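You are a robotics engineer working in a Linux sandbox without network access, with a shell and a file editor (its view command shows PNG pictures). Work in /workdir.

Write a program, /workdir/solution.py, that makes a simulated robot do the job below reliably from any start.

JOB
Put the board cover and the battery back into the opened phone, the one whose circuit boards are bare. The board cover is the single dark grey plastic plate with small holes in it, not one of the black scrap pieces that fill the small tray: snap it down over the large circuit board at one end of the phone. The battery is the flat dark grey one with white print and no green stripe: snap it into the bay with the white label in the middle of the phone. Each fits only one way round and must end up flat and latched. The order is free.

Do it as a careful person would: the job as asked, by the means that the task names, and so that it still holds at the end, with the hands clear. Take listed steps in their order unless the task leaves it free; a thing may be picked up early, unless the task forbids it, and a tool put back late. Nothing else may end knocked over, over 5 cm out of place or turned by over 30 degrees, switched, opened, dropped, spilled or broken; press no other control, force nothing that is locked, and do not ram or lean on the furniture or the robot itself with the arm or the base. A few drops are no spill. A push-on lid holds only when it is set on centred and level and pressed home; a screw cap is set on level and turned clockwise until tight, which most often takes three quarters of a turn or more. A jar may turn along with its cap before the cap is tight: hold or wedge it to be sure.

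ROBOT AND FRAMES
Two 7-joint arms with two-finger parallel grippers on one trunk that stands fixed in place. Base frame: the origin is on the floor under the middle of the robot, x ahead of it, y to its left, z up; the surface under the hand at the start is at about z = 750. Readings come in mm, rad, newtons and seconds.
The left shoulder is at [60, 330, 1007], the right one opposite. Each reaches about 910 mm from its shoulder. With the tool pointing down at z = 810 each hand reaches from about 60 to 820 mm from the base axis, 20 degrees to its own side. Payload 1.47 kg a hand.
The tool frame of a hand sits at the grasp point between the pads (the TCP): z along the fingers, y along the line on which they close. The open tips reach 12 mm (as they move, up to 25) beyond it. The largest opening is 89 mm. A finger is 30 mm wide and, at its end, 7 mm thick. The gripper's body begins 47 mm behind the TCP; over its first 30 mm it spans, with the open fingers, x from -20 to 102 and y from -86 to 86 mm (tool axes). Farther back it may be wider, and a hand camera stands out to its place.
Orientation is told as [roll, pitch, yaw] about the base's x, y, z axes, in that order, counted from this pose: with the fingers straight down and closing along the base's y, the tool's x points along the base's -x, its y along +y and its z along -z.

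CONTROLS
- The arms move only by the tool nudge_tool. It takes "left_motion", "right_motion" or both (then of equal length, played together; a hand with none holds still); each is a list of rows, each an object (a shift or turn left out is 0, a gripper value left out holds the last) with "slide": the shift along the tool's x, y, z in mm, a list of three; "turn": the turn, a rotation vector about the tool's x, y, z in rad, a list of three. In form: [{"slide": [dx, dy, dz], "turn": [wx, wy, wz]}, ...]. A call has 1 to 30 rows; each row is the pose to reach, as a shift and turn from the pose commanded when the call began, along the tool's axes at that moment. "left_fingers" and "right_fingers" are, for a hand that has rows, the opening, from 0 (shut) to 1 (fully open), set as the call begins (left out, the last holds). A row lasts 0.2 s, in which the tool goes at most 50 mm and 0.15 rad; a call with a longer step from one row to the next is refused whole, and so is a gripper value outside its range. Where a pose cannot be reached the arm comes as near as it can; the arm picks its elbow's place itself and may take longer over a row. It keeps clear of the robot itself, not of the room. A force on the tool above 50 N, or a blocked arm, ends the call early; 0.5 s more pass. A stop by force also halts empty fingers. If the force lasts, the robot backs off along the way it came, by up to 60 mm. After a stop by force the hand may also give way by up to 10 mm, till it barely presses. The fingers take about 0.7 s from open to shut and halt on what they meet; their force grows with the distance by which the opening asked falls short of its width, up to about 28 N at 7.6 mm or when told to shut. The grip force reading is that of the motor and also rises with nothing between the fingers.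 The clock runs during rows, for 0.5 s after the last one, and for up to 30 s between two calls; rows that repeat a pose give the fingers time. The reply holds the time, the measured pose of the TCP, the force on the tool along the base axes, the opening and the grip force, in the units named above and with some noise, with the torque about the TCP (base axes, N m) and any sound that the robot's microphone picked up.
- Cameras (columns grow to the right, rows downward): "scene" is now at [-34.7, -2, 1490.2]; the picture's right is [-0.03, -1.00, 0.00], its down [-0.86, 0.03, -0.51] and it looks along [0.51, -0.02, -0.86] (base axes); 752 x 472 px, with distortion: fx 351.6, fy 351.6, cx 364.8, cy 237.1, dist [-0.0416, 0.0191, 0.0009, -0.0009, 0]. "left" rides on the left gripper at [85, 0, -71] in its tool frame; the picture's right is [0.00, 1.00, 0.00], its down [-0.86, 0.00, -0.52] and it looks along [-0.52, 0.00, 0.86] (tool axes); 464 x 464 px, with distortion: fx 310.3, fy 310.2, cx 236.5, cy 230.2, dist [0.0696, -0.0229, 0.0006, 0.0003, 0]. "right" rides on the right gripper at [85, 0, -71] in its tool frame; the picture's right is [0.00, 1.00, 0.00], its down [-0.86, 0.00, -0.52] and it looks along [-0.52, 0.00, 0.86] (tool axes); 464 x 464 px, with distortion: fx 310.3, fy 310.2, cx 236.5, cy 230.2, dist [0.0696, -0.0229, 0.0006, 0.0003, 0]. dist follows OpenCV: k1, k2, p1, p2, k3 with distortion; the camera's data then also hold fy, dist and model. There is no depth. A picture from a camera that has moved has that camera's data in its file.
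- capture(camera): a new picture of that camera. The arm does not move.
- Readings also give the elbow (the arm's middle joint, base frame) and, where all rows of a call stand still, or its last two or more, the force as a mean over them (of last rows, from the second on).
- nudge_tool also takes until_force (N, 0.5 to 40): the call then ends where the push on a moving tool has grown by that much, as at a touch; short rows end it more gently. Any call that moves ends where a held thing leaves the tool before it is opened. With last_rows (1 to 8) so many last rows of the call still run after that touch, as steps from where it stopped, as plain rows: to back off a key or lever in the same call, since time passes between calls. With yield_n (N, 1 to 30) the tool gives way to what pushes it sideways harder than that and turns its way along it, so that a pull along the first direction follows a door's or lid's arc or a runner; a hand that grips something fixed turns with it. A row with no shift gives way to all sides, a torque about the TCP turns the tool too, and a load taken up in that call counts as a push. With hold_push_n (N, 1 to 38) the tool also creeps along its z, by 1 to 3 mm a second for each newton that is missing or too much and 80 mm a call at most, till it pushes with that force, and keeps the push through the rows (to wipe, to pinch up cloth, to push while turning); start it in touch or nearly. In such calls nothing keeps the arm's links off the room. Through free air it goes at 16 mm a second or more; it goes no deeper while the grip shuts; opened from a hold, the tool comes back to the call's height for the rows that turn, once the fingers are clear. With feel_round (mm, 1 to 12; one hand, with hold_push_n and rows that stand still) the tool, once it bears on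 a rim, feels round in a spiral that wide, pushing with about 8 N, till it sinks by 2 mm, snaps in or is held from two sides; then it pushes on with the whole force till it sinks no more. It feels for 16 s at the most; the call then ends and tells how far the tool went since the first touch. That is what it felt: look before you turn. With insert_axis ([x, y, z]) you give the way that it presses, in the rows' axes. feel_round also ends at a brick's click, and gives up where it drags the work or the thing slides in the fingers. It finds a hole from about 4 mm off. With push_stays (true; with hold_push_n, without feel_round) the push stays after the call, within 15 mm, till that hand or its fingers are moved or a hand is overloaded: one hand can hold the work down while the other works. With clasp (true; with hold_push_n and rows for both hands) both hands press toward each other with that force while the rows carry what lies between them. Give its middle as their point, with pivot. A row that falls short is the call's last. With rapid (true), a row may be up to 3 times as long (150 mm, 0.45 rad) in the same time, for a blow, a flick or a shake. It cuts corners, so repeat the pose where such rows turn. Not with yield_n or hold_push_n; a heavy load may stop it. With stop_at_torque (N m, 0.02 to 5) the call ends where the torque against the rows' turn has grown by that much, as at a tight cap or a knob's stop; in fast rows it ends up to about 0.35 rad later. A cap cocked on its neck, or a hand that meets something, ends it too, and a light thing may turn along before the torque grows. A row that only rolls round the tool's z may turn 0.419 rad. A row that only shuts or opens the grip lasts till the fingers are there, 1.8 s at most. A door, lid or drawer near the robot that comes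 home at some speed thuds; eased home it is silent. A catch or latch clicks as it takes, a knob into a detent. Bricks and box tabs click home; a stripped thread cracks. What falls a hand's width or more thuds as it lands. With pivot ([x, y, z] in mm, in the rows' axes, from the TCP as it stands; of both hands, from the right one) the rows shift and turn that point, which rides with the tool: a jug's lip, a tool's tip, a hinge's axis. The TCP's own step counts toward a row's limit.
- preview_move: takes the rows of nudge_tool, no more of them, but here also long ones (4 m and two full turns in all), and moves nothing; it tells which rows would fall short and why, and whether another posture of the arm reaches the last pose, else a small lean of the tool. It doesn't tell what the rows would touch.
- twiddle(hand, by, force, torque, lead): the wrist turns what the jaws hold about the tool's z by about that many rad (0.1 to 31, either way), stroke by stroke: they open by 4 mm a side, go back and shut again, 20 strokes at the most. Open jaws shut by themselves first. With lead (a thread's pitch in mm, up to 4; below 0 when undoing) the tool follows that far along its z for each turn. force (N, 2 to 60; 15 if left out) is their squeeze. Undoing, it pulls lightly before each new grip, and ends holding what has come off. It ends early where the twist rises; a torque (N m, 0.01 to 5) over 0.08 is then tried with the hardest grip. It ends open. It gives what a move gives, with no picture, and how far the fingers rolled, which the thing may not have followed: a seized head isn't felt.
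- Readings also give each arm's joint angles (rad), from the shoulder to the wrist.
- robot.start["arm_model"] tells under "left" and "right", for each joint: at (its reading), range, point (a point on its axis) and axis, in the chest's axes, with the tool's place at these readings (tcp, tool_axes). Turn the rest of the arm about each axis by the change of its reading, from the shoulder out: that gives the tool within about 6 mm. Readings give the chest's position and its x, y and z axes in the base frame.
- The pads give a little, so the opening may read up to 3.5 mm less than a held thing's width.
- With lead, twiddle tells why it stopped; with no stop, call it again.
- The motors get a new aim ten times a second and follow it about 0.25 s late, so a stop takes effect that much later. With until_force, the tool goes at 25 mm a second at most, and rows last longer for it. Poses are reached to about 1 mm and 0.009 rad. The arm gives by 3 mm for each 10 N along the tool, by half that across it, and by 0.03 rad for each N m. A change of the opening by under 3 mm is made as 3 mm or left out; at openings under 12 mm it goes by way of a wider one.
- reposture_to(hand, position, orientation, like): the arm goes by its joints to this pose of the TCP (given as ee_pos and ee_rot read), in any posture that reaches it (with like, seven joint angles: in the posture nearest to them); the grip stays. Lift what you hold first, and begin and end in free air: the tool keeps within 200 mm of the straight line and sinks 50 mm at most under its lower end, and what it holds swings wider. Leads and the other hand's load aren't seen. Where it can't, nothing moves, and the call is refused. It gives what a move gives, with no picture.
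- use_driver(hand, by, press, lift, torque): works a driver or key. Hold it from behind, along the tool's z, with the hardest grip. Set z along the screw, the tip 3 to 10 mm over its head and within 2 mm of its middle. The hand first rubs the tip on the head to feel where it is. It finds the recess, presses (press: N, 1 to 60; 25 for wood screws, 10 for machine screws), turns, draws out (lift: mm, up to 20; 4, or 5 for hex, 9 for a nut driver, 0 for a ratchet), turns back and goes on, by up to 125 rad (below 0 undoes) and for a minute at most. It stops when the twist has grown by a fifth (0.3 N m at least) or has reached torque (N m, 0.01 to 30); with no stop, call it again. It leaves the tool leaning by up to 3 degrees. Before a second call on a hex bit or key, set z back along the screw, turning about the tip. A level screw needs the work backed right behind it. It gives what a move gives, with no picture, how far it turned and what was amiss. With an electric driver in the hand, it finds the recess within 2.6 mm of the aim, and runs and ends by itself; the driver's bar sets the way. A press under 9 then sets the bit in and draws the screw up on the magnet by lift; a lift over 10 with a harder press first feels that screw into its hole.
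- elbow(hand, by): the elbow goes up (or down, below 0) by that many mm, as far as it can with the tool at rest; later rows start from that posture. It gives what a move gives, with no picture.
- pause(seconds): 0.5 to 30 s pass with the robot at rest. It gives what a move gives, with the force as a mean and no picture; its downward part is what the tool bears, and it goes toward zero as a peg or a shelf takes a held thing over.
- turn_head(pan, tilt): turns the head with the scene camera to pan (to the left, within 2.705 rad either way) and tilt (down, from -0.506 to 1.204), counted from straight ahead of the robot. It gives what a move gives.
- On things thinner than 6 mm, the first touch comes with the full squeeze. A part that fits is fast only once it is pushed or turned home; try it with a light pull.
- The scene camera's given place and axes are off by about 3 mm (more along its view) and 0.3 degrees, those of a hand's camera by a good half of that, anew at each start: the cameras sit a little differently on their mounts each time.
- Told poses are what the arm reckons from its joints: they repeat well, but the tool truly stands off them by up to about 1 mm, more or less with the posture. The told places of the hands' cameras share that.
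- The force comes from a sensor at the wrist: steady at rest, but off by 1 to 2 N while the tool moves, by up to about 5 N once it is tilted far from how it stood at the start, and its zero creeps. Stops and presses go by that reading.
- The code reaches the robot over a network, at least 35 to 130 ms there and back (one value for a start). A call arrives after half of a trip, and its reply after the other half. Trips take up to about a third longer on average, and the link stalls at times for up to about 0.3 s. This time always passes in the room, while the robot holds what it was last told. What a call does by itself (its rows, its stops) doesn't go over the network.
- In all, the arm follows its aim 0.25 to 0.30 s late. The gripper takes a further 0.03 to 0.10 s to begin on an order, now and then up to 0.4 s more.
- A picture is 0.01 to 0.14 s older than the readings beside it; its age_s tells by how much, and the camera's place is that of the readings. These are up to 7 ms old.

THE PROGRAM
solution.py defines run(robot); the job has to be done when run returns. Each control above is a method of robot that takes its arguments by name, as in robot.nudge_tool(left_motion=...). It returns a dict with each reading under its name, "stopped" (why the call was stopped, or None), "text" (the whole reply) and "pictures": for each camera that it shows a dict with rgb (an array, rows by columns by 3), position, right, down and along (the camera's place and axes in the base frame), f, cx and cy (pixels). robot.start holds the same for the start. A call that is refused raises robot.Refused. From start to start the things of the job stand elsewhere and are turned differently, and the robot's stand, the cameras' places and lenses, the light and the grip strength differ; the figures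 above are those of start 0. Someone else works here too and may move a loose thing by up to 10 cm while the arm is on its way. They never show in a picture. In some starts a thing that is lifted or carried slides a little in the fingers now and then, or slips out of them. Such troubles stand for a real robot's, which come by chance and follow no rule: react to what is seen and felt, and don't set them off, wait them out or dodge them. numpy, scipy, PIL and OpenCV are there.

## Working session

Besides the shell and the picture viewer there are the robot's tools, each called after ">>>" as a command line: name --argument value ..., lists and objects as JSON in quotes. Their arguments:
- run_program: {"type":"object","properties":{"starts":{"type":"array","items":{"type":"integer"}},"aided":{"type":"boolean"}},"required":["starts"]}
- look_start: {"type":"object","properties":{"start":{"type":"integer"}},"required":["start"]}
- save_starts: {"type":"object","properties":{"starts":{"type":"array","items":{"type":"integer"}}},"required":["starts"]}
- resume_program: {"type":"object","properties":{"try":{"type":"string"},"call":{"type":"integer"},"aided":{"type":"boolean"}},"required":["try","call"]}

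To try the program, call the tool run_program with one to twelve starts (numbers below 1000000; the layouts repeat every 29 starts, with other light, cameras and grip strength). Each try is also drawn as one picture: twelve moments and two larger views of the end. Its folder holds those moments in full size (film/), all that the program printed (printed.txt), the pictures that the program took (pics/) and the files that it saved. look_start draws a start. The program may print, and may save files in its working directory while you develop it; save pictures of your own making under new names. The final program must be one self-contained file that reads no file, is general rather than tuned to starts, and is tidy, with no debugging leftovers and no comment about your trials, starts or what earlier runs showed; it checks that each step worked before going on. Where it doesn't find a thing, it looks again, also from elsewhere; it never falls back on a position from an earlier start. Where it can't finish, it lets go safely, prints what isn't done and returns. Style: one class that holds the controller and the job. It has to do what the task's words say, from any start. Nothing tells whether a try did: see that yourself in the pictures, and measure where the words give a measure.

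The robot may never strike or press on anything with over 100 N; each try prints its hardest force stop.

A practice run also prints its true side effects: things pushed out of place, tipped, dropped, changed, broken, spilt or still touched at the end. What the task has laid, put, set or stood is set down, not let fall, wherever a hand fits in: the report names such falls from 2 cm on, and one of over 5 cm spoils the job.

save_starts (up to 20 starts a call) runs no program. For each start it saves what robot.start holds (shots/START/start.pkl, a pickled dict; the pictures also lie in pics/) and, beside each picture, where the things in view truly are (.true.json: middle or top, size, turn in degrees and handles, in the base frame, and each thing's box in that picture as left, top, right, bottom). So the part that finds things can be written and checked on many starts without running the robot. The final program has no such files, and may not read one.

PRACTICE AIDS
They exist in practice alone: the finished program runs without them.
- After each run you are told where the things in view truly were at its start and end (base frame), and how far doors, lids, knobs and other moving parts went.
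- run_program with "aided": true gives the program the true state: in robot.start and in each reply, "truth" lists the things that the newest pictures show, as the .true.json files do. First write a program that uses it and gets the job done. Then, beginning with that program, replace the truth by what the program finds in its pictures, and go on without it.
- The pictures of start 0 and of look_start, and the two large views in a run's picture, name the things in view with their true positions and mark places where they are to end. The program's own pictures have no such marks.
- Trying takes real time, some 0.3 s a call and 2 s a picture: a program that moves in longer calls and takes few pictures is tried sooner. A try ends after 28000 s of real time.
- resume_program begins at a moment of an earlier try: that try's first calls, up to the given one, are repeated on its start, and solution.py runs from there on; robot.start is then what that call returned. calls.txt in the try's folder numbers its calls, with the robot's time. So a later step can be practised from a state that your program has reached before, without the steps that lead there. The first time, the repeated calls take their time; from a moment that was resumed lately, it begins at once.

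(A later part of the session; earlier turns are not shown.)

```bash
cd /workdir && grep -v '^    picture' runs/016_start4/log.txt | cut -c1-170 | head -150
```

```text
[0] park
    mv r [415.0, -205.0, 1040.7] [0.0, 0.002, 0.0] Fz -0.1 w 88.9  
    mv r [349.7, -400.2, 999.8] [-0.002, 0.002, -0.302] Fz -0.1 w 88.9  
[3] find phone
    mv l [600.7, 195.4, 1020.8] [0.0, 0.0, 0.0] Fz -0.2 w 88.9  
    mv l [520.0, 0.9, 1019.6] [0.0, 0.0, 0.0] Fz -0.2 w 88.9  
      fit phone [505.81, -65.36, 750.59] [0.3, 0.32, -177.32] seen 288 o 0.86 m 0.99
      fit phone [505.75, -65.49, 750.31] [0.06, -0.84, 2.85] seen 288 o 0.86 m 0.24
      fit phone [477.95, -66.32, 751.4] [-0.57, 0.03, 2.56] seen 288 o 0.49 m 0.51
[7] confirm phone
    mv l [519.9, 0.8, 1019.6] [0.0, 0.0, 0.0] Fz -0.2 w 88.9  
    mv l [506.0, -66.2, 814.9] [0.0, 0.0, 0.0] Fz 0.4 w 88.9  
      fit phone [505.41, -64.51, 750.65] [0.11, 0.13, -177.34] seen 288 o 0.98 m 0.93
      fit phone [505.38, -64.5, 750.65] [-0.15, -0.15, 2.66] seen 288 o 0.98 m 0.20
      fit phone [477.63, -65.71, 750.62] [-0.77, -0.15, 2.65] seen 288 o 0.61 m 0.43
[12] find board cover
    mv l [506.3, -66.2, 914.8] [0.0, 0.0, 0.0] Fz -0.1 w 88.9  
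    mv l [519.7, 0.4, 1020.2] [0.0, 0.0, 0.0] Fz -0.1 w 88.9  
      fit d cover [488.47, 49.5, 749.73] [-0.48, 0.06, 90.0] seen 216 o 0.79 m 0.83
      fit d cover [487.27, 48.93, 753.21] [2.02, -3.05, -90.16] seen 216 o 0.71 m 0.06
      fit d cover [496.84, -153.67, 749.81] [3.57, -0.36, 0.01] seen 216 o 0.49 m 0.29
[17] confirm board cover
    mv l [519.7, 0.3, 1020.0] [0.0, 0.0, 0.0] Fz -0.2 w 88.9  
    mv l [487.6, 49.4, 814.4] [0.0, 0.0, 0.0] Fz 0.1 w 88.9  
      fit d cover [488.4, 50.14, 750.15] [-0.01, 0.03, 90.04] seen 216 o 0.94 m 0.90
      fit d cover [488.45, 50.14, 750.13] [0.0, -0.03, -89.99] seen 216 o 0.64 m 0.10
      fit d cover [490.48, 49.78, 749.99] [-0.01, -0.01, 66.81] seen 216 o 0.09 m 0.53
  plan ('left', 1) room [np.float64(62.2), np.float64(42.9)] cam {'left': np.float64(0.6487625652996485)}
[21] pick board cover 1
    mv l [489.0, 50.2, 815.6] [0.003, 0.002, 3.14] Fz 0.3 w 58.1  
    mv l [489.2, 49.8, 784.4] [0.003, 0.002, 3.14] Fz 0.5 w 58.1  
    mv l [488.2, 50.4, 784.6] [0.003, 0.002, 3.14] Fz 0.2 w 58.1  
      fit d cover [491.82, 48.54, 749.92] [0.17, 0.01, 90.03] seen 216 o 0.95 m 0.93
    mv l [492.3, 48.0, 774.9] [0.003, 0.002, 3.14] Fz -0.2 w 58.1  
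    mv l [492.0, 48.3, 775.9] [0.003, 0.002, 3.14] Fz 0.1 w 58.1  
    mv l [492.6, 48.0, 771.8] [0.003, 0.002, 3.14] Fz 0.0 w 58.1 touch 2.5 
    mv l [491.4, 48.9, 772.8] [0.003, 0.002, 3.14] Fz 0.0 w 58.1  
    mv l [491.5, 48.3, 773.7] [0.0, 0.002, 3.141] Fz 2.6 w 47.6  
    mv l [491.4, 48.0, 791.3] [0.002, 0.002, 3.141] Fz -0.3 w 47.6  
[37] set_in board cover
[37] line_up board cover
Setback: the board cover slipped out of the fingers
[39] find phone
[39] confirm phone
    mv l [514.0, 7.4, 815.5] [-0.002, 0.002, -2.552] Fz -0.1 w 0.0  
    mv l [505.3, -64.5, 814.3] [-0.002, -0.002, -2.55] Fz 0.0 w 88.9  
      fit phone [508.51, -65.06, 749.97] [0.01, -0.27, -177.32] seen 288 o 1.00 m 0.94
      fit phone [508.5, -64.93, 750.15] [-0.07, 0.12, 2.77] seen 288 o 1.00 m 0.15
      fit phone [480.91, -66.16, 750.3] [-0.14, -0.03, 2.85] seen 288 o 0.52 m 0.45
[42] find board cover
[42] confirm board cover
    mv l [505.6, -64.7, 815.5] [-0.002, -0.002, -2.55] Fz 0.2 w 88.9  
    mv l [513.9, 7.7, 815.1] [-0.004, 0.0, -2.552] Fz 0.0 w 88.9  
      fit d cover [507.08, 24.96, 750.33] [0.25, 0.04, 115.21] seen 216 o 0.99 m 0.84
      fit d cover [507.07, 24.93, 750.33] [-0.21, 0.01, -64.8] seen 216 o 0.69 m 0.08
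      fit d cover [516.6, 44.92, 750.02] [0.0, -0.01, -166.57] seen 216 o 0.15 m 0.13
  plan ('left', 1) room [np.float64(22.1), np.float64(15.2)] cam {'left': np.float64(0.6487625652996485)}
[46] pick board cover 1
    mv l [506.8, 25.1, 815.0] [-0.004, 0.002, -2.7] Fz -0.1 w 58.1  
    mv l [507.4, 25.1, 784.8] [-0.004, 0.002, -2.7] Fz 0.2 w 58.1  
      fit d cover [507.15, 24.88, 750.1] [0.33, -0.05, 115.25] seen 216 o 0.94 m 0.78
    mv l [507.4, 24.9, 775.1] [-0.004, 0.002, -2.7] Fz 0.2 w 58.1  
    mv l [507.5, 24.8, 776.3] [-0.004, 0.002, -2.7] Fz -0.1 w 58.1  
    mv l [507.4, 25.0, 771.8] [-0.004, 0.0, -2.7] Fz 0.7 w 58.1 touch 2.5 
    mv l [507.1, 24.9, 772.8] [-0.004, 0.002, -2.7] Fz -0.1 w 58.1  
    mv l [507.2, 24.6, 773.7] [0.0, 0.0, -2.698] Fz 2.9 w 47.6  
    mv l [506.6, 25.1, 791.2] [-0.002, 0.002, -2.698] Fz -0.2 w 47.6  
[57] set_in board cover
[57] line_up board cover
Setback: the board cover slipped out of the fingers
[60] find phone
[60] confirm phone
    mv l [555.9, -64.1, 815.7] [-0.003, 0.004, -1.524] Fz 0.4 w 0.0  
    mv l [508.0, -64.6, 814.6] [-0.005, 0.005, -1.524] Fz 0.2 w 88.9  
      fit phone [507.77, -63.94, 750.15] [0.13, -0.17, -177.39] seen 198 o 0.97 m 0.95
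      fit phone [480.03, -64.97, 750.45] [-0.17, 0.04, 2.9] seen 218 o 0.49 m 0.45
      fit phone [492.76, -78.68, 750.12] [0.08, -0.0, 92.54] seen 288 o 0.23 m 0.22
[63] find board cover
[63] confirm board cover
    mv l [508.1, -64.6, 814.6] [-0.007, 0.005, -1.524] Fz 0.2 w 88.9  
    mv l [555.9, -63.8, 815.7] [-0.007, 0.005, -1.524] Fz 0.2 w 88.9  
      fit d cover [487.18, -135.66, 749.97] [-0.05, 0.03, -89.93] seen 111 o 0.61 m 0.15
      fit d cover [546.69, -47.41, 749.99] [0.0, -0.0, 93.76] seen 0 o 0.49 m 0.00
      fit d cover [557.99, -58.51, 749.98] [-0.01, -0.01, -177.81] seen 0 o 0.63 m 0.00
      fit d cover [546.88, -49.53, 754.09] [0.28, 0.87, 90.11] seen 216 o 0.29 m 0.19
      fit d cover [553.74, -59.91, 756.0] [-0.33, -0.05, -177.23] seen 216 o 0.47 m 0.15
      fit d cover [546.6, -49.4, 755.12] [1.39, -0.64, -87.16] seen 216 o 0.49 m 0.18
    mv l [555.6, -63.3, 915.9] [-0.005, 0.004, -1.524] Fz -0.3 w 88.9  
    mv l [519.0, -2.6, 1016.4] [0.0, 0.002, -0.026] Fz -0.1 w 88.9  
      fit d cover [487.43, -138.24, 747.24] [-2.09, -1.91, -90.61] seen 216 o 0.67 m 0.09
      fit d cover [497.34, -153.27, 750.13] [3.09, -1.28, 0.86] seen 216 o 0.58 m 0.19
      fit d cover [498.65, -155.35, 746.02] [-2.47, 0.68, -179.5] seen 216 o 0.60 m 0.29
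[72] confirm board cover
    mv l [519.0, -2.0, 1016.2] [0.0, 0.004, -0.024] Fz -0.2 w 88.9  
[75] park
    mv l [519.0, -2.0, 1016.2] [0.0, 0.004, -0.024] Fz -0.1 w 88.9  
    mv l [351.3, 400.9, 1000.2] [0.0, 0.005, 0.298] Fz 0.1 w 88.9  
    mv r [499.1, -155.5, 815.0] [-0.002, 0.0, -0.303] Fz 0.3 w 88.9  
      fit d cover [488.35, -164.25, 750.86] [2.68, 1.46, 88.76] seen 216 o 0.59 m 0.30
      fit d cover [478.95, -153.87, 749.09] [-0.54, 0.07, -0.15] seen 216 o 0.52 m 0.18
      fit d cover [490.3, -164.38, 750.38] [0.02, -0.51, -101.03] seen 216 o 0.25 m 0.32
      fit d cover [481.54, -161.32, 757.8] [-0.35, -0.01, 89.96] seen 216 o 0.53 m 0.28
      fit d cover [449.34, -116.07, 756.01] [-0.93, -0.49, 162.7] seen 216 o 0.27 m 0.24
      fit d cover [495.08, -151.73, 754.61] [0.72, -1.28, 0.41] seen 216 o 0.58 m 0.21
[82] park
    mv r [499.1, -155.6, 815.1] [-0.002, 0.0, -0.303] Fz 0.2 w 88.9  
    mv r [499.0, -156.4, 914.9] [-0.002, 0.0, -0.303] Fz 0.0 w 88.9  
    mv r [349.9, -399.5, 999.7] [-0.002, 0.002, -0.303] Fz 0.0 w 88.9  
      fit d cover [506.05, -151.66, 749.32] [-2.12, 1.47, -179.04] seen 216 o 0.77 m 0.23
      fit d cover [506.82, -151.57, 749.18] [2.13, 1.34, 1.52] seen 216 o 0.74 m 0.24
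      fit d cover [639.72, -248.08, 750.29] [-2.74, 0.24, 113.97] seen 216 o 0.59 m 0.19
[89] confirm board cover
    mv r [350.0, -399.4, 999.8] [-0.002, 0.002, -0.302] Fz -0.1 w 88.9  
    mv r [505.4, -150.9, 815.5] [-0.002, 0.005, -0.302] Fz -0.1 w 88.9  
      fit d cover [488.92, -161.98, 750.65] [-0.06, 2.49, 80.64] seen 216 o 0.25 m 0.31
      fit d cover [477.78, -152.9, 750.97] [-0.31, -0.36, 0.02] seen 216 o 0.44 m 0.21
      fit d cover [461.46, -152.45, 749.14] [1.37, -1.22, -4.73] seen 216 o 0.27 m 0.31
      fit d cover [492.01, -79.76, 753.68] [-0.49, 0.27, 91.72] seen 216 o 0.51 m 0.27
      fit d cover [491.88, -80.49, 754.37] [-0.3, 1.97, -85.89] seen 216 o 0.43 m 0.23
      fit d cover [490.25, -160.84, 753.52] [-1.76, 0.62, 82.56] seen 216 o 0.21 m 0.31
[94] confirm board cover
    mv r [505.5, -151.0, 815.6] [-0.002, 0.004, -0.302] Fz 0.0 w 88.9  
    mv r [506.9, -151.3, 815.5] [-0.002, 0.004, -0.302] Fz 0.0 w 88.9  
      fit d cover [491.66, -162.5, 749.42] [0.88, -1.12, 80.46] seen 216 o 0.25 m 0.31
      fit d cover [479.82, -154.21, 748.66] [0.43, -4.12, 1.96] seen 216 o 0.46 m 0.29
      fit d cover [460.26, -152.58, 750.63] [1.05, 0.56, -3.6] seen 216 o 0.24 m 0.25
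      fit d cover [491.58, -79.82, 754.1] [0.48, -0.56, -88.29] seen 216 o 0.54 m 0.28
      fit d cover [491.69, -79.78, 753.82] [-0.7, 0.11, 91.95] seen 216 o 0.50 m 0.21
      fit d cover [460.24, -151.99, 754.38] [-1.15, 0.89, -6.67] seen 216 o 0.24 m 0.25
[98] park
    mv r [506.8, -151.3, 815.5] [-0.002, 0.004, -0.302] Fz 0.1 w 88.9  
    mv r [507.2, -151.8, 914.9] [0.0, 0.004, -0.302] Fz -0.1 w 88.9  
    mv r [350.1, -400.1, 1000.2] [0.0, 0.005, -0.3] Fz 0.0 w 88.9  
    mv l [351.4, 400.5, 1019.7] [-0.002, 0.005, 0.298] Fz -0.4 w 88.9  
    mv l [479.0, 150.0, 1019.3] [-0.005, 0.007, -0.002] Fz -0.1 w 88.9  
      fit d cover [758.22, 13.93, 749.89] [-2.14, -4.18, -46.41] seen 216 o 0.76 m 0.14
      fit d cover [756.6, 14.82, 751.37] [3.61, 4.73, 133.02] seen 216 o 0.75 m 0.19
      fit d cover [745.94, 2.36, 750.91] [2.11, 4.56, 135.34] seen 216 o 0.48 m 0.24
[107] confirm board cover
    mv l [478.9, 150.3, 1019.3] [-0.005, 0.007, -0.002] Fz -0.2 w 88.9  
[110] confirm board cover
    mv l [478.9, 150.3, 1019.3] [-0.005, 0.007, -0.002] Fz -0.1 w 88.9  
[111] park
    mv l [478.9, 150.3, 1019.3] [-0.005, 0.007, -0.002] Fz -0.3 w 88.9  
    mv l [349.8, 399.8, 1001.0] [0.002, 0.007, 0.297] Fz -0.2 w 88.9  
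    mv r [350.2, -400.0, 1020.1] [0.0, 0.005, -0.3] Fz -0.2 w 88.9  
    mv r [479.8, -149.2, 1019.8] [-0.002, -0.002, 0.005] Fz -0.2 w 88.9  
      fit d cover [499.52, -153.81, 747.27] [0.55, -1.45, 0.05] seen 216 o 0.61 m 0.21
      fit d cover [499.42, -153.84, 747.27] [-0.19, 2.44, 179.96] seen 216 o 0.64 m 0.26
      fit d cover [487.75, -140.27, 750.05] [-0.66, -1.29, -92.81] seen 216 o 0.34 m 0.18
```

```bash
cd /workdir && ls runs/016_start4 runs/016_start4/pics runs/016_start4/film | head -120; head -40 runs/016_start4/calls.txt | cut -c1-220
```

```text
runs/016_start4:
calls.txt
film
film.png
log.txt
pics
printed.txt
solution.py

runs/016_start4/film:
00_0s.png
01_19s.png
02_46s.png
03_61s.png
04_85s.png
05_100s.png
06_130s.png
07_154s.png
08_193s.png
09_229s.png
10_284s.png
11_323s.png

runs/016_start4/pics:
000_left.json
000_left.png
000_right.json
000_right.png
000_scene.json
000_scene.png
008_left.json
008_left.png
014_left.json
014_left.png
018_left.json
018_left.png
024_left.json
024_left.png
035_left.json
035_left.png
050_left.json
050_left.png
056_left.json
056_left.png
063_left.json
063_left.png
079_left.json
079_left.png
085_left.json
085_left.png
090_left.json
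090_left.png
099_right.json
099_right.png
106_scene.json
106_scene.png
112_right.json
112_right.png
117_right.json
117_right.png
127_left.json
127_left.png
147_right.json
147_right.png
153_right.json
153_right.png
158_right.json
158_right.png
177_right.json
177_right.png
196_right.json
196_right.png
214_right.json
214_right.png
233_right.json
233_right.png
251_right.json
251_right.png
269_right.json
269_right.png
287_right.json
287_right.png
306_right.json
306_right.png
324_right.json
324_right.png
342_right.json
342_right.png
360_right.json
360_right.png
377_right.json
377_right.png
395_right.json
395_right.png
1 1.0 s nudge_tool
2 1.1 s preview_move
3 3.2 s nudge_tool
4 4.4 s nudge_tool
5 4.5 s preview_move
6 6.6 s nudge_tool
7 6.7 s capture
8 9.9 s nudge_tool
9 9.9 s preview_move
10 10.0 s preview_move
11 12.2 s nudge_tool
12 12.2 s capture
13 14.8 s nudge_tool
14 14.9 s preview_move
15 16.7 s nudge_tool
16 16.7 s capture
17 18.9 s nudge_tool
18 19.0 s preview_move
19 19.0 s preview_move
20 21.2 s nudge_tool
21 21.3 s capture
22 21.8 s preview_move
23 21.9 s preview_move
24 21.9 s preview_move
25 22.0 s preview_move
26 22.1 s preview_move
27 22.1 s preview_move
28 27.7 s nudge_tool
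29 28.7 s nudge_tool
30 29.8 s nudge_tool
31 29.8 s capture
32 30.9 s nudge_tool
33 31.9 s nudge_tool
34 33.6 s nudge_tool
35 34.6 s nudge_tool
36 36.4 s nudge_tool
37 37.4 s nudge_tool
38 37.4 s preview_move
39 39.2 s nudge_tool
40 40.2 s nudge_tool
```

```bash
cd /workdir && grep -v '^    picture' runs/016_start6/log.txt | cut -c1-170 | sed -n '1,400p' | grep -n 'battery' | head -5; grep -v '^    picture' runs/016_start6/log.txt | cut -c1-150 | awk '/find battery/{f=1} f' | head -130
```

```text
92:[70] find battery
95:      fit battery [589.33, -52.32, 749.09] [-0.46, 0.2, 89.83] seen 140 o 0.64 m 0.99
96:      fit battery [588.16, -52.04, 750.19] [3.35, 0.52, -89.77] seen 140 o 0.78 m 0.02
97:      fit battery [587.02, -53.44, 750.16] [0.56, -1.02, 172.09] seen 140 o 0.24 m 0.24
98:[76] confirm battery
[70] find battery
    mv l [658.7, 51.6, 914.8] [-0.005, 0.003, 1.558] Fz -0.4 w 88.8  
    mv l [519.9, 0.7, 1019.8] [-0.005, 0.002, 0.002] Fz -0.1 w 88.8  
      fit battery [589.33, -52.32, 749.09] [-0.46, 0.2, 89.83] seen 140 o 0.64 m 0.99
      fit battery [588.16, -52.04, 750.19] [3.35, 0.52, -89.77] seen 140 o 0.78 m 0.02
      fit battery [587.02, -53.44, 750.16] [0.56, -1.02, 172.09] seen 140 o 0.24 m 0.24
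[76] confirm battery
    mv l [520.1, 0.7, 1019.7] [-0.005, 0.002, 0.003] Fz -0.1 w 88.8  
    mv l [588.9, -53.2, 815.0] [-0.007, 0.005, 0.002] Fz 0.0 w 88.8  
      fit battery [589.4, -51.87, 750.01] [-0.09, 0.0, 89.75] seen 140 o 0.84 m 0.99
      fit battery [589.25, -51.84, 750.09] [0.21, -0.04, -90.19] seen 140 o 0.89 m 0.04
      fit battery [587.31, -52.8, 750.04] [0.0, 0.02, 172.94] seen 140 o 0.14 m 0.11
  plan ('left', 0) room [np.float64(52.3), np.float64(19.0)] cam {'left': np.float64(1.049972229607306)}
[81] pick battery 0
    mv l [588.9, -51.9, 815.3] [-0.005, 0.005, 1.558] Fz -0.2 w 73.6  
    mv l [589.1, -51.6, 780.4] [-0.005, 0.005, 1.567] Fz -0.1 w 73.6  
      fit battery [590.39, -51.35, 749.82] [0.01, 0.04, 89.71] seen 140 o 0.85 m 0.99
    mv l [590.2, -51.4, 772.3] [-0.005, 0.005, 1.567] Fz -0.1 w 73.6  
    mv l [590.4, -51.7, 767.8] [-0.004, 0.005, 1.567] Fz 0.7 w 74.0 touch 2.5 
    mv l [590.4, -51.7, 772.0] [-0.005, 0.005, 1.567] Fz -0.2 w 73.6  
    mv l [590.4, -51.7, 772.1] [-0.005, 0.005, 1.567] Fz -0.1 w 63.6  
    mv l [591.2, -51.6, 789.9] [-0.005, 0.005, 1.567] Fz -0.8 w 63.6  
[94] set_in battery
[94] line_up battery
Setback: the battery slipped out of the fingers
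[95] find phone
[95] confirm phone
    mv l [615.9, -20.5, 815.5] [-0.007, 0.003, 1.072] Fz -0.1 w 0.0  
    mv l [659.1, 50.7, 813.9] [-0.007, 0.004, 1.07] Fz -0.1 w 88.8  
      fit phone [658.43, 50.83, 750.01] [-0.09, 0.17, -0.57] seen 412 o 0.99 m 0.91
      fit phone [658.15, 50.87, 749.91] [0.0, -0.08, 177.23] seen 396 o 0.27 m 0.14
      fit phone [686.09, 50.17, 750.27] [0.05, 0.07, 179.29] seen 310 o 0.35 m 0.33
[98] find battery
[98] confirm battery
    mv l [658.8, 50.7, 816.0] [-0.007, 0.004, 1.07] Fz -0.2 w 88.8  
    mv l [615.7, -20.0, 814.6] [-0.007, 0.004, 1.07] Fz 0.0 w 88.8  
      fit battery [607.28, -34.19, 749.83] [0.06, 0.08, 74.11] seen 140 o 0.89 m 0.99
      fit battery [606.72, -36.08, 749.86] [-0.01, 0.02, -105.81] seen 140 o 0.64 m 0.05
      fit battery [608.73, -35.91, 750.01] [-0.01, 0.01, 156.66] seen 140 o 0.15 m 0.12
  plan ('left', 0) room [np.float64(31.1), np.float64(-1.2)] cam {'left': np.float64(1.049972229607306)}
[102] pick battery 0
    mv l [608.0, -34.1, 814.9] [-0.007, 0.005, 1.293] Fz -0.2 w 74.0  
    mv l [606.7, -33.4, 780.2] [-0.004, -0.002, 1.293] Fz 0.0 w 74.0  
    mv l [606.1, -35.3, 780.8] [-0.004, -0.002, 1.293] Fz 0.1 w 74.0  
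    mv l [608.0, -34.0, 780.6] [-0.004, -0.002, 1.293] Fz -0.1 w 74.0  
    mv l [606.5, -33.9, 780.9] [-0.004, -0.002, 1.293] Fz -0.1 w 74.0  
      fit battery [607.23, -33.84, 749.85] [0.03, 0.03, 74.13] seen 140 o 0.84 m 0.99
    mv l [607.4, -33.9, 771.5] [-0.004, -0.002, 1.292] Fz -0.1 w 74.0  
    mv l [607.8, -33.9, 767.6] [-0.002, -0.002, 1.293] Fz 0.6 w 74.0 touch 2.5 
    mv l [607.3, -33.8, 772.1] [-0.004, -0.002, 1.293] Fz -0.3 w 74.0  
    mv l [607.5, -33.9, 770.9] [-0.004, -0.002, 1.293] Fz -0.1 w 74.0  
    mv l [607.5, -33.9, 771.2] [-0.004, -0.002, 1.293] Fz 0.1 w 63.6  
    mv l [607.5, -34.5, 789.4] [-0.004, -0.002, 1.293] Fz -0.4 w 63.6  
[116] set_in battery
[116] line_up battery
Setback: the battery slipped out of the fingers
[118] find phone
[118] confirm phone
    mv l [638.6, 6.7, 815.2] [-0.005, -0.005, 0.669] Fz -0.3 w 0.0  
    mv l [658.7, 50.8, 815.3] [-0.005, -0.007, 0.669] Fz -0.2 w 88.8  
      fit phone [657.86, 50.87, 750.32] [-0.1, 0.21, -0.56] seen 364 o 0.86 m 0.92
      fit phone [655.82, 51.38, 749.55] [0.01, -0.09, 177.79] seen 371 o 0.43 m 0.10
      fit phone [673.58, 35.18, 749.94] [0.02, 0.05, 89.47] seen 238 o 0.23 m 0.16
[121] find battery
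[121] confirm battery
    mv l [658.7, 50.8, 815.2] [-0.004, -0.007, 0.669] Fz -0.1 w 88.8  
    mv l [638.1, 6.4, 815.1] [-0.004, -0.007, 0.669] Fz 0.0 w 88.8  
      fit battery [643.3, -11.36, 749.61] [0.07, -0.07, 41.29] seen 110 o 0.45 m 0.54
      fit battery [643.46, -12.18, 750.1] [-0.01, -0.02, -141.03] seen 122 o 0.44 m 0.09
      fit battery [632.41, -14.5, 750.06] [0.02, -0.0, -48.49] seen 100 o 0.36 m 0.22
      fit battery [642.48, -13.3, 755.11] [1.76, 0.4, 38.95] seen 140 o 0.23 m 0.44
      fit battery [636.87, -11.07, 754.38] [-0.66, 0.57, -138.79] seen 140 o 0.26 m 0.38
      fit battery [691.64, 48.71, 755.34] [0.91, -0.48, 89.98] seen 140 o 0.43 m 0.24
    mv l [638.8, 6.9, 915.3] [-0.005, -0.007, 0.669] Fz 0.1 w 88.8  
    mv l [519.9, 0.1, 1019.9] [-0.005, -0.003, -0.003] Fz 0.3 w 88.8  
      fit battery [643.93, -13.79, 752.29] [-0.7, 2.07, 40.46] seen 140 o 0.13 m 0.84
      fit battery [638.91, -13.71, 750.67] [-0.1, 4.62, -136.05] seen 140 o 0.59 m 0.28
      fit battery [631.23, -18.14, 751.24] [1.66, -0.65, -40.21] seen 140 o 0.21 m 0.20
[129] confirm battery
    mv l [520.4, 0.4, 1019.9] [-0.005, -0.003, -0.002] Fz 0.0 w 88.8  
    mv l [643.5, -14.2, 815.6] [-0.005, -0.003, -0.002] Fz -0.2 w 88.8  
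      fit battery [643.99, -14.02, 750.16] [-0.02, -0.01, 39.59] seen 118 o 0.28 m 0.29
      fit battery [639.1, -12.44, 750.11] [0.04, 0.02, -140.12] seen 123 o 0.21 m 0.13
      fit battery [631.45, -14.52, 750.03] [-0.0, 0.0, -48.45] seen 100 o 0.29 m 0.15
      fit battery [640.67, -12.89, 757.45] [3.21, 1.8, 40.39] seen 140 o 0.26 m 0.75
      fit battery [635.8, -11.38, 754.76] [3.27, -0.09, -138.48] seen 140 o 0.50 m 0.31
      fit battery [670.59, 47.16, 756.04] [0.53, 2.05, 90.05] seen 116 o 0.36 m 0.17
  plan ('left', 0) room [np.float64(-10.0), np.float64(-10.0)] cam {'left': np.float64(1.049972229607306)}
[134] pick battery 0
    mv l [641.4, -13.2, 814.5] [-0.005, -0.001, 0.705] Fz -0.1 w 74.0  
    mv l [643.0, -12.9, 788.1] [0.054, 0.028, 0.707] Fz -0.2 w 74.0  
    mv l [642.3, -13.9, 788.0] [0.054, 0.028, 0.707] Fz -0.2 w 74.0  
      fit battery [640.5, -16.19, 759.75] [5.01, 4.08, 40.48] seen 140 o 0.29 m 0.64
    mv l [642.6, -17.3, 780.4] [0.089, 0.065, 0.708] Fz -0.2 w 74.0  
    mv l [642.0, -16.5, 781.1] [0.089, 0.065, 0.708] Fz -0.2 w 74.0  
    mv l [643.4, -15.9, 781.4] [0.089, 0.065, 0.708] Fz -0.3 w 74.0  
    mv l [643.7, -16.8, 781.4] [0.089, 0.065, 0.708] Fz -0.2 w 74.0  
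    mv l [642.5, -16.8, 775.1] [0.089, 0.065, 0.708] Fz 0.0 w 74.0  
    mv l [642.8, -17.1, 781.3] [0.089, 0.063, 0.709] Fz 0.0 w 74.0  
    mv l [642.8, -16.8, 781.0] [0.082, 0.075, 0.707] Fz -0.1 w 74.0  
    mv l [642.7, -17.6, 781.5] [0.087, 0.065, 0.707] Fz 0.0 w 74.0  
    mv l [643.1, -16.0, 780.7] [0.089, 0.065, 0.707] Fz -0.2 w 74.0  
    mv l [643.3, -16.3, 781.2] [0.087, 0.065, 0.707] Fz 2.2 w 62.8  
    mv l [642.6, -15.7, 788.4] [0.089, 0.065, 0.707] Fz -0.7 w 62.8  
[153] set_in battery
[153] line_up battery
    mv l [642.7, -15.8, 789.6] [0.0, 0.002, 0.703] Fz -0.7 w 62.4  
    mv l [672.8, 50.5, 788.9] [-0.007, 0.0, -0.009] Fz -0.7 w 62.4  
    mv l [673.7, 50.9, 789.6] [0.005, -0.003, -0.009] Fz -0.8 w 62.4  
    mv l [672.7, 50.2, 790.3] [0.005, -0.003, -0.009] Fz -0.8 w 62.4  
    mv l [672.7, 50.4, 788.7] [0.005, -0.003, -0.009] Fz -0.8 w 62.4  
    mv l [672.7, 50.2, 790.2] [0.005, -0.003, -0.009] Fz -1.0 w 62.4  
      fit battery [672.28, 48.65, 767.3] [1.42, -0.41, 1.07] seen 140 o 0.00 m 0.41
      fit phone [657.37, 52.13, 750.18] [0.14, 0.04, -0.7] seen 216 o 0.55 m 0.94
  sight battery [False, True] offset [1.24, -1.59, 15.21] [0.17, 0.14, 0.12] held [-0.66, -0.0, -21.63] [0.02, 0.36, -0.06]
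Setback: the battery has shifted in the fingers
[161] put_aside
    mv l [588.3, -50.1, 789.9] [0.009, -0.002, 1.565] Fz -0.7 w 62.4  
Setback: the battery slipped out of the fingers
[170] find phone
[170] confirm phone
    mv l [589.2, -49.7, 815.2] [0.005, -0.003, 1.566] Fz -0.3 w 0.0  
    mv l [657.3, 51.9, 815.0] [0.005, -0.003, 1.564] Fz -0.1 w 88.8  
      fit phone [656.27, 51.51, 749.86] [-0.0, 0.18, 0.05] seen 414 o 0.99 m 0.84
      fit phone [655.07, 51.26, 750.0] [-0.01, -0.04, 177.86] seen 414 o 0.29 m 0.11
      fit phone [684.05, 51.25, 749.94] [-0.13, -0.04, -179.98] seen 410 o 0.39 m 0.27
[173] find battery
[173] confirm battery
    mv l [657.2, 51.8, 815.0] [0.003, -0.003, 1.564] Fz -0.2 w 88.8  
    mv l [589.2, -51.3, 814.6] [0.003, -0.003, 1.564] Fz -0.2 w 88.8  
```

View /workdir/runs/016_start4/pics/085_left.png

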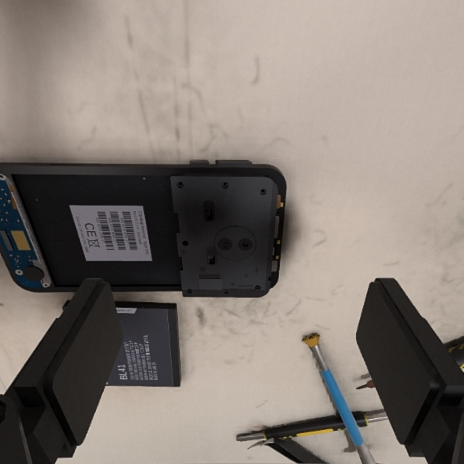

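```bash
cd /workdir && grep -v '^    picture' runs/016_start6/log.txt | cut -c1-150 | awk '/\[173\] confirm battery/{f=1} f' | grep -v 'fit phone' | head -90; cat runs/016_start6/printed.txt
```

```text
[173] confirm battery
    mv l [657.2, 51.8, 815.0] [0.003, -0.003, 1.564] Fz -0.2 w 88.8  
    mv l [589.2, -51.3, 814.6] [0.003, -0.003, 1.564] Fz -0.2 w 88.8  
      fit battery [568.27, -47.8, 749.7] [-0.06, 0.05, 89.31] seen 140 o 0.87 m 0.99
      fit battery [568.28, -47.85, 749.75] [0.06, -0.05, -90.62] seen 140 o 0.88 m 0.02
      fit battery [570.36, -45.51, 749.95] [-0.0, 0.01, 175.53] seen 140 o 0.23 m 0.19
  plan ('left', 0) room [np.float64(48.7), np.float64(17.4)] cam {'left': np.float64(1.049972229607306)}
[177] pick battery 0
    mv l [567.3, -47.7, 814.9] [0.002, -0.002, 1.562] Fz -0.3 w 74.0  
    mv l [569.2, -47.4, 780.8] [0.004, -0.002, 1.562] Fz -0.3 w 74.0  
    mv l [568.5, -47.9, 781.1] [0.002, -0.002, 1.562] Fz -0.3 w 74.0  
      fit battery [568.14, -47.66, 749.77] [0.01, 0.01, 89.34] seen 140 o 0.89 m 0.99
    mv l [567.7, -48.0, 772.3] [0.004, -0.002, 1.562] Fz -0.3 w 74.0  
    mv l [567.9, -47.9, 767.6] [0.002, -0.002, 1.562] Fz 0.3 w 74.0 touch 2.5 
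    mv l [567.6, -47.7, 771.9] [0.002, -0.002, 1.562] Fz -0.3 w 74.0  
    mv l [567.5, -47.7, 771.9] [0.004, -0.002, 1.562] Fz -0.1 w 63.6  
    mv l [568.6, -47.8, 790.0] [0.002, -0.002, 1.562] Fz -0.9 w 63.6  
[188] set_in battery
[188] line_up battery
    mv l [669.9, 51.1, 789.2] [0.002, 0.0, 0.007] Fz -1.0 w 63.6  
    mv l [671.1, 51.4, 790.4] [0.002, 0.0, 0.007] Fz -0.8 w 63.6  
      fit battery [672.03, 50.28, 768.65] [-0.01, -0.04, 0.19] seen 140 o 0.00 m 0.99
  sight battery [True, True] offset [3.76, -1.2, 15.15] [-0.14, -0.06, -0.0] held [0.93, -1.17, -21.75] [-0.13, -0.04, -0.21]
    mv l [668.1, 52.0, 783.6] [0.002, 0.0, 0.007] Fz -0.8 w 63.6  
    mv l [668.2, 53.8, 782.5] [0.002, 0.0, 0.009] Fz -0.9 w 63.6  
    mv l [667.7, 52.3, 781.9] [0.002, 0.0, 0.007] Fz -0.8 w 63.6  
    mv l [667.7, 52.4, 783.1] [0.002, 0.0, 0.007] Fz -0.9 w 63.6  
      fit battery [668.46, 50.99, 761.25] [0.0, -0.05, 0.21] seen 140 o 0.00 m 0.99
  sight battery [True, True] offset [0.26, -0.39, 7.96] [-0.1, -0.21, -0.01] held [0.75, -1.45, -21.84] [-0.11, -0.05, -0.19]
    mv l [668.1, 51.9, 776.3] [0.002, 0.0, 0.007] Fz 0.4 w 63.6 touch 5 
      fit battery [668.78, 51.07, 754.58] [0.0, -0.06, 0.21] seen 140 o 0.00 m 0.99
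  sight battery [True, True] offset [1.36, -0.26, 1.26] [-0.08, -0.2, 0.24] held [0.67, -0.88, -21.72] [-0.11, -0.06, -0.19]
    mv l [667.5, 52.3, 789.3] [0.002, 0.002, 0.007] Fz -0.9 w 63.6  
[203] line_up battery
    mv l [668.4, 52.9, 790.1] [0.002, 0.0, -0.002] Fz -0.8 w 63.6  
    mv l [666.8, 53.3, 790.1] [0.002, 0.0, -0.002] Fz -0.7 w 63.6  
    mv l [668.3, 52.9, 790.0] [0.002, 0.0, -0.002] Fz -0.9 w 63.6  
    mv l [667.0, 52.8, 790.2] [0.002, 0.0, -0.002] Fz -1.0 w 63.6  
      fit battery [667.92, 51.83, 768.24] [-0.0, -0.03, -0.31] seen 140 o 0.00 m 0.99
  sight battery [True, True] offset [0.21, 0.41, 14.94] [-0.17, -0.16, -0.53] held [0.92, -1.01, -21.95] [-0.12, -0.03, -0.2]
    mv l [667.2, 52.8, 782.7] [0.002, 0.0, 0.007] Fz -0.8 w 63.6  
      fit battery [668.25, 51.62, 760.76] [-0.0, -0.05, 0.17] seen 140 o 0.00 m 0.99
  sight battery [True, True] offset [0.49, 0.34, 7.5] [-0.25, -0.19, 0.01] held [1.04, -1.23, -21.94] [-0.11, -0.05, -0.23]
    mv l [667.7, 53.0, 776.1] [0.002, 0.0, 0.007] Fz 0.1 w 63.6 touch 5 
      fit battery [668.48, 51.74, 754.69] [0.0, -0.05, 0.22] seen 140 o 0.00 m 0.99
  sight battery [True, True] offset [1.27, -0.15, 1.28] [-0.04, -0.19, -0.07] held [0.77, -1.31, -21.41] [-0.11, -0.05, -0.18]
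    mv l [667.0, 53.3, 789.2] [0.002, 0.002, 0.007] Fz -1.1 w 63.6  
[213] line_up battery
    mv l [667.0, 53.3, 789.9] [0.002, 0.0, 0.007] Fz -1.0 w 63.6  
      fit battery [667.69, 52.05, 768.42] [-0.03, -0.01, 0.2] seen 140 o 0.00 m 0.99
  sight battery [True, True] offset [0.71, -0.09, 14.92] [-0.14, -0.17, -0.33] held [0.68, -1.3, -21.48] [-0.15, -0.01, -0.2]
    mv l [667.5, 53.0, 783.3] [0.002, 0.0, 0.016] Fz -1.1 w 63.6  
    mv l [667.0, 53.3, 781.6] [0.002, 0.002, 0.016] Fz -0.9 w 63.6  
    mv l [667.4, 53.2, 783.2] [0.002, 0.0, 0.016] Fz -0.9 w 63.6  
    mv l [667.5, 53.0, 782.2] [0.002, 0.0, 0.016] Fz -0.9 w 63.6  
      fit battery [668.1, 52.11, 760.24] [0.01, -0.03, 0.71] seen 140 o 0.00 m 0.99
  sight battery [True, True] offset [0.98, -0.05, 6.97] [-0.06, -0.18, 0.19] held [0.58, -0.94, -21.95] [-0.1, -0.03, -0.21]
    mv l [667.1, 52.6, 776.3] [0.002, 0.0, 0.016] Fz 0.1 w 63.6 touch 5 
      fit battery [668.17, 51.51, 754.58] [0.0, -0.06, 0.72] seen 140 o 0.00 m 0.99
  sight battery [True, True] offset [1.22, -0.13, 1.25] [-0.06, -0.18, 0.35] held [1.05, -1.15, -21.71] [-0.11, -0.06, -0.2]
    mv l [666.9, 52.9, 788.8] [0.002, 0.002, 0.016] Fz -0.9 w 63.6  
Setback: the battery did not go into its guide
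[223] put_aside
Setback: the battery slipped out of the fingers
[225] find phone
[225] confirm phone
    mv l [649.6, 29.3, 814.9] [-0.002, 0.0, 0.358] Fz -0.5 w 0.0  
    mv l [653.1, 52.1, 815.0] [-0.002, 0.0, 0.358] Fz -0.6 w 88.8  
[227] find battery
[227] confirm battery
    mv l [653.4, 52.3, 815.1] [-0.002, 0.0, 0.358] Fz -0.5 w 88.8  
    mv l [649.8, 28.6, 815.0] [0.0, 0.0, 0.358] Fz -0.4 w 88.8  
      fit battery [607.77, -10.42, 750.03] [0.01, 0.01, -37.27] seen 90 o 0.10 m 0.11
      fit battery [662.66, 34.6, 750.14] [-0.01, 0.01, 14.08] seen 39 o 0.98 m 1.00
      fit battery [616.39, -12.06, 750.02] [0.0, 0.0, 50.44] seen 109 o 0.04 m 0.06
      fit battery [610.29, 49.72, 753.97] [2.25, 0.58, -90.84] seen 140 o 0.29 m 0.21
      fit battery [619.98, 52.16, 756.15] [0.75, -1.89, 179.99] seen 140 o 0.28 m 0.26
      fit battery [690.55, 47.82, 755.68] [-0.29, 0.19, 90.26] seen 140 o 0.22 m 0.36
    mv l [650.0, 28.6, 915.0] [-0.002, 0.0, 0.358] Fz -0.6 w 88.8  
    mv l [520.4, -0.8, 1019.8] [-0.002, 0.0, 0.004] Fz -0.6 w 88.8  
      fit battery [732.02, -153.18, 749.52] [-1.85, -0.3, -148.23] seen 116 o 0.37 m 0.15
      fit battery [733.78, -157.17, 749.61] [1.63, -0.71, 121.93] seen 88 o 0.18 m 0.42
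      fit battery [702.57, -111.39, 748.45] [0.04, 0.12, 29.38] seen 140 o 0.42 m 0.14
[235] park
    mv l [520.6, -0.8, 1020.0] [-0.002, 0.0, 0.004] Fz -0.5 w 88.8  
    mv l [351.0, 400.7, 1000.3] [0.004, 0.0, 0.292] Fz -0.6 w 88.8  
      fit battery [758.99, -146.82, 749.77] [1.13, -0.67, 129.03] seen 140 o 0.33 m 0.44
      fit battery [708.21, 58.66, 749.5] [0.31, -0.98, 91.93] seen 60 o 0.95 m 0.08
      fit battery [750.34, -151.93, 750.25] [0.67, 3.31, -149.74] seen 140 o 0.58 m 0.17
[243] confirm battery
The board cover is latched in the phone.
Setback: the battery slipped out of the fingers
Setback: the battery slipped out of the fingers
Setback: the battery has shifted in the fingers
Setback: the battery slipped out of the fingers
Setback: the battery did not go into its guide
Setback: the battery slipped out of the fingers
Setback: the battery is nowhere to be seen
Setback: the battery is nowhere to be seen
Not done: the battery is not latched in the phone.
```

```bash
cd /workdir && for s in 1 8 11 12; do echo == $s; grep 'sight\|Setback\|press\|release\|plan\|snap' runs/016_start$s/log.txt | cut -c1-165; done
```

```text
== 1
  plan ('left', 1) room [np.float64(37.5), np.float64(73.6)] cam {'right': np.float64(1.6605670912766755), 'left': np.float64(4.800602598394107)}
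  sight d cover [True, True] offset [-2.86, 3.73, 12.43] [-0.44, 0.32, -0.36] held [0.51, -1.29, -24.28] [-0.54, 0.07, -89.72]
  sight d cover [True, True] offset [-0.4, -0.6, 5.26] [-0.9, 0.07, -0.06] held [0.44, -1.64, -24.27] [-0.93, -0.19, -89.93]
  sight d cover [True, True] offset [-0.22, 0.42, 5.02] [-0.66, -0.13, 0.07] held [0.24, -1.33, -24.45] [-0.73, -0.39, -89.81]
  sight d cover [True, True] offset [0.29, 0.1, 1.31] [-0.43, 0.02, 0.6] held [0.44, -1.56, -24.38] [-0.47, -0.29, -89.77]
[120] release
  sight d cover [True, True] offset [-0.08, 0.08, 1.39] [-0.62, -0.29, 0.45] held 
[123] press board cover 16
    mv l [662.6, 32.1, 784.9] [-0.004, -0.005, 0.206] Fz 1.6 w 0.0 touch 16 snap
  sight d cover [True, True] offset [-0.03, -0.26, 0.33] [-0.33, -0.34, 0.75] held 
  plan ('right', 0) room [np.float64(81.4), np.float64(94.3)] cam {'right': np.float64(1.6605670912766755), 'left': np.float64(4.800602598394107)}
  sight battery [True, True] offset [2.89, -2.77, 14.83] [-0.1, -0.24, -1.13] held [-1.57, 1.16, -21.83] [0.16, -0.29, -0.33]
  sight battery [True, True] offset [0.45, 0.34, 7.25] [-0.29, -0.31, 0.02] held [-1.83, 0.96, -21.72] [0.12, -0.28, -0.37]
  sight battery [True, True] offset [0.91, 0.42, 1.29] [-0.04, -0.28, 0.07] held [-1.59, 1.14, -21.65] [0.13, -0.37, -0.25]
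[186] release
  sight battery [True, True] offset [0.87, 0.41, 1.17] [0.0, -0.15, 0.11] held 
[189] press battery 16
    mv r [678.4, -22.1, 783.1] [0.0, 0.003, -1.358] Fz 1.8 w 0.0 touch 16 snap
  sight battery [True, True] offset [1.0, 0.04, -0.05] [0.1, -0.1, -0.04] held 
== 8
  plan ('left', 2) room [np.float64(14.3), np.float64(-7.8)] cam {'left': np.float64(4.177502389750543)}
Setback: the board cover is no longer under the hand
  plan ('left', 2) room [np.float64(14.5), np.float64(-7.6)] cam {'left': np.float64(4.177502389750543)}
Setback: the fingers did not get hold of the board cover
  plan ('left', 2) room [np.float64(13.9), np.float64(-8.4)] cam {'left': np.float64(4.177502389750543)}
Setback: the board cover is no longer under the hand
  plan ('left', 2) room [np.float64(13.8), np.float64(-8.5)] cam {'left': np.float64(4.177502389750543)}
  sight d cover [True, True] offset [-0.24, 0.42, 13.11] [-0.6, 0.36, 0.44] held [0.27, 0.71, -19.48] [-0.8, 0.47, -179.76]
  sight d cover [True, True] offset [-0.48, -0.52, 6.42] [-0.57, 0.09, -0.04] held [0.64, 0.6, -19.37] [-0.76, 0.31, -179.72]
  sight d cover [True, True] offset [-0.13, -0.52, 6.6] [-0.14, 0.05, -0.2] held [0.32, 0.6, -19.17] [-0.35, 0.27, -179.89]
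  sight d cover [True, True] offset [-0.61, 0.04, 1.11] [-0.26, 0.31, 0.07] held [0.51, 0.63, -19.28] [-0.65, 0.32, -179.47]
[101] release
  sight d cover [True, True] offset [-0.51, -0.03, 1.22] [0.36, 0.36, -0.38] held 
[105] press board cover 16
    mv l [709.2, 31.1, 783.4] [-0.007, -0.009, -0.049] Fz 13.6 w 0.0  snap
  sight d cover [True, True] offset [0.15, -0.02, 0.27] [0.77, 0.06, -1.0] held 
  plan ('left', 2) room [np.float64(82.5), np.float64(50.3)] cam {'left': np.float64(4.177502389750543)}
  sight battery [True, True] offset [0.58, -0.93, 14.59] [-0.46, -0.34, 0.34] held [0.64, 0.6, -22.13] [-0.67, 0.05, -179.75]
  sight battery [True, True] offset [0.6, 0.15, 7.44] [-0.37, -0.33, -0.17] held [0.64, 0.4, -22.0] [-0.64, 0.05, -179.74]
  sight battery [True, False] offset [0.14, 0.17, 1.23] [-0.33, -0.29, -0.18] held [0.7, 0.48, -21.81] [-0.6, 0.09, -179.75]
  sight battery [True, True] offset [0.21, -0.73, 15.11] [-0.35, -0.27, -0.18] held [0.63, 0.64, -22.12] [-0.66, 0.08, -179.73]
  sight battery [True, False] offset [1.22, -0.43, 8.03] [-0.38, -0.29, -0.19] held [0.71, 0.81, -22.0] [-0.69, 0.06, -179.74]
Setback: the phone is no longer under the hand
[179] release
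  plan ('left', 2) room [np.float64(80.4), np.float64(48.3)] cam {'left': np.float64(4.177502389750543)}
  sight battery [True, True] offset [0.34, 0.72, 14.78] [-0.05, 0.16, -0.1] held [0.04, 0.9, -22.06] [-0.33, 0.33, -179.94]
  sight battery [True, True] offset [1.35, -0.3, 7.57] [-0.09, 0.16, -0.13] held [0.1, 0.37, -21.86] [-0.38, 0.38, -179.98]
  sight battery [True, True] offset [-0.44, 0.03, 1.3] [-0.03, 0.1, 0.01] held [-0.1, 0.68, -22.24] [-0.36, 0.3, -180.0]
[208] release
  sight battery [True, True] offset [0.01, -0.09, 1.36] [-0.02, -0.15, 0.1] held 
[211] press battery 16
    mv l [647.2, 32.3, 783.3] [-0.004, -0.002, -0.044] Fz 1.3 w 0.0 touch 16 snap
  sight battery [True, True] offset [-0.0, -0.0, 0.14] [-0.17, -0.19, 0.06] held 
== 11
  plan ('left', 0) room [np.float64(23.5), np.float64(-0.2)] cam {'left': np.float64(3.0624584926260923)}
  sight d cover [True, True] offset [0.77, 0.89, 12.84] [0.29, -0.41, 0.06] held [1.11, 0.82, -19.35] [0.35, -0.32, -0.03]
  sight d cover [True, True] offset [-0.21, -0.45, 5.77] [0.32, -0.28, 0.13] held [0.98, 0.65, -19.45] [0.44, -0.27, 0.01]
  sight d cover [True, True] offset [0.4, -0.3, 1.18] [0.38, -0.43, 0.02] held [1.11, 0.69, -19.63] [0.59, -0.35, 0.03]
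[46] release
  sight d cover [True, True] offset [0.23, -0.33, 1.18] [0.42, 0.63, 0.17] held 
[49] press board cover 16
    mv l [519.4, 76.1, 783.4] [-0.004, 0.004, -0.248] Fz 1.4 w 0.0 touch 16 snap
  sight d cover [True, True] offset [0.08, -0.02, 0.15] [0.33, 0.83, 0.21] held 
  plan ('left', 0) room [np.float64(67.1), np.float64(41.6)] cam {'left': np.float64(3.0624584926260923)}
  sight battery [True, True] offset [1.79, 0.31, 14.76] [0.29, -0.06, -0.07] held [1.15, 0.73, -22.36] [0.22, 0.02, -0.19]
  sight battery [True, True] offset [1.2, -0.02, 8.01] [0.24, -0.22, -0.07] held [1.01, 0.58, -22.23] [0.26, -0.0, -0.18]
  sight battery [True, True] offset [1.4, -0.0, 1.13] [0.25, -0.23, -0.1] held [0.82, 0.64, -22.32] [0.32, 0.04, -0.21]
  sight battery [True, True] offset [0.53, 0.24, 14.73] [0.23, -0.23, -0.04] held [0.76, 0.7, -22.04] [0.27, 0.01, -0.2]
  sight battery [True, True] offset [0.58, 0.12, 7.66] [0.25, -0.26, -0.07] held [1.01, 0.67, -22.12] [0.25, -0.01, -0.2]
  sight battery [True, True] offset [0.98, -0.05, 1.18] [0.24, -0.23, -0.09] held [0.86, 0.65, -22.07] [0.32, 0.02, -0.18]
[106] release
  sight battery [True, True] offset [0.95, -0.04, 1.1] [0.04, -0.2, -0.07] held 
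[110] press battery 16
    mv l [579.9, 60.0, 782.9] [0.002, 0.0, -0.244] Fz 0.9 w 0.0 touch 16 snap
  sight battery [True, True] offset [1.01, 0.03, -0.08] [-0.11, -0.18, 0.04] held 
== 12
  plan ('left', 1) room [np.float64(48.4), np.float64(57.9)] cam {'left': np.float64(3.603147517131788)}
  sight d cover [True, True] offset [0.26, -1.21, 12.21] [-0.49, 0.13, -0.68] held [-0.17, 1.42, -23.76] [-0.36, 0.1, -90.41]
  sight d cover [True, True] offset [0.39, -0.11, 5.51] [-0.61, 0.11, -0.11] held [-0.34, 1.38, -23.7] [-0.52, 0.11, -90.42]
  sight d cover [True, True] offset [0.09, 0.19, 1.23] [-0.43, 0.15, 0.03] held [-0.25, 1.27, -24.07] [-0.41, 0.13, -90.34]
[48] release
  sight d cover [True, True] offset [0.01, 0.14, 1.44] [-0.02, 0.02, 0.07] held 
[52] press board cover 16
    mv l [695.3, 28.3, 783.9] [0.004, -0.002, -0.736] Fz 1.2 w 0.0 touch 16 snap
  sight d cover [True, True] offset [-0.09, -0.06, 0.25] [-0.14, -0.06, 0.0] held 
  plan ('right', 2) room [np.float64(78.4), np.float64(73.7)] cam {'left': np.float64(3.603147517131788), 'right': np.float64(2.6362489985806405)}
  sight battery [True, False] offset [1.83, 1.29, 16.44] [0.27, -0.23, 0.1] held [-0.61, -1.22, -19.76] [0.1, -0.23, -179.82]
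Setback: the phone is no longer under the hand
[123] release
  plan ('right', 2) room [np.float64(74.0), np.float64(69.1)] cam {'left': np.float64(3.603147517131788), 'right': np.float64(2.6362489985806405)}
  sight battery [True, False] offset [1.09, 2.15, 16.98] [-0.05, 0.06, 0.13] held [-0.63, -1.47, -19.72] [-0.1, -0.23, -179.97]
Setback: the phone is no longer under the hand
[165] release
  plan ('right', 2) room [np.float64(74.6), np.float64(69.6)] cam {'left': np.float64(3.603147517131788), 'right': np.float64(2.6362489985806405)}
  sight battery [True, True] offset [1.95, 0.64, 14.62] [0.28, -0.42, 0.12] held [-0.56, -1.28, -19.87] [0.23, -0.34, -179.9]
  sight battery [True, True] offset [1.2, -0.09, 5.27] [0.24, -0.44, 0.15] held [-0.8, -1.32, -19.74] [0.2, -0.34, -179.89]
  sight battery [True, True] offset [-0.31, 0.09, 1.25] [0.37, -0.43, 0.16] held [-0.65, -1.6, -19.84] [0.43, -0.46, -179.93]
[200] release
  sight battery [True, True] offset [-0.2, -0.06, 1.15] [0.29, -0.13, 0.1] held 
[204] press battery 16
    mv r [654.6, -19.0, 783.1] [-0.002, -0.002, 0.825] Fz -0.1 w 0.0 touch 16 snap
  sight battery [True, True] offset [0.12, 0.02, -0.01] [0.47, -0.31, 0.08] held 
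```

```bash
cd /workdir && grep -n 'picture\|^\[' runs/016_start6/log.txt | awk '/\[134\] pick/{f=1} f' | head -12; ls runs/016_start6/pics | grep png | tr '\n' ' '
```

```text
203:[134] pick battery 0
207:    picture [582.0, -71.1, 860.9]
220:[153] set_in battery
221:[153] line_up battery
228:    picture [587.6, 50.6, 860.4]
233:[161] put_aside
236:[170] find phone
237:[170] confirm phone
240:    picture [657.4, -33.5, 885.3]
244:[173] find battery
245:[173] confirm battery
248:    picture [589.1, -136.9, 885.0]
000_left.png 000_right.png 000_scene.png 009_left.png 015_left.png 020_left.png 026_left.png 034_left.png 045_left.png 047_left.png 050_left.png 053_left.png 055_left.png 059_left.png 070_left.png 076_left.png 081_left.png 087_left.png 095_left.png 109_left.png 114_left.png 125_left.png 140_left.png 146_left.png 150_left.png 156_left.png 165_left.png 186_left.png 196_left.png 202_left.png 210_left.png 220_left.png 226_left.png 228_left.png 236_left.png 238_left.png 240_left.png 244_left.png 250_left.png 252_left.png 261_left.png 267_left.png 271_left.png 276_scene.png 281_left.png 285_left.png 293_right.png 301_left.png 306_left.png 310_left.png 316_scene.png 321_left.png 325_left.png 333_right.png 340_left.png 
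```

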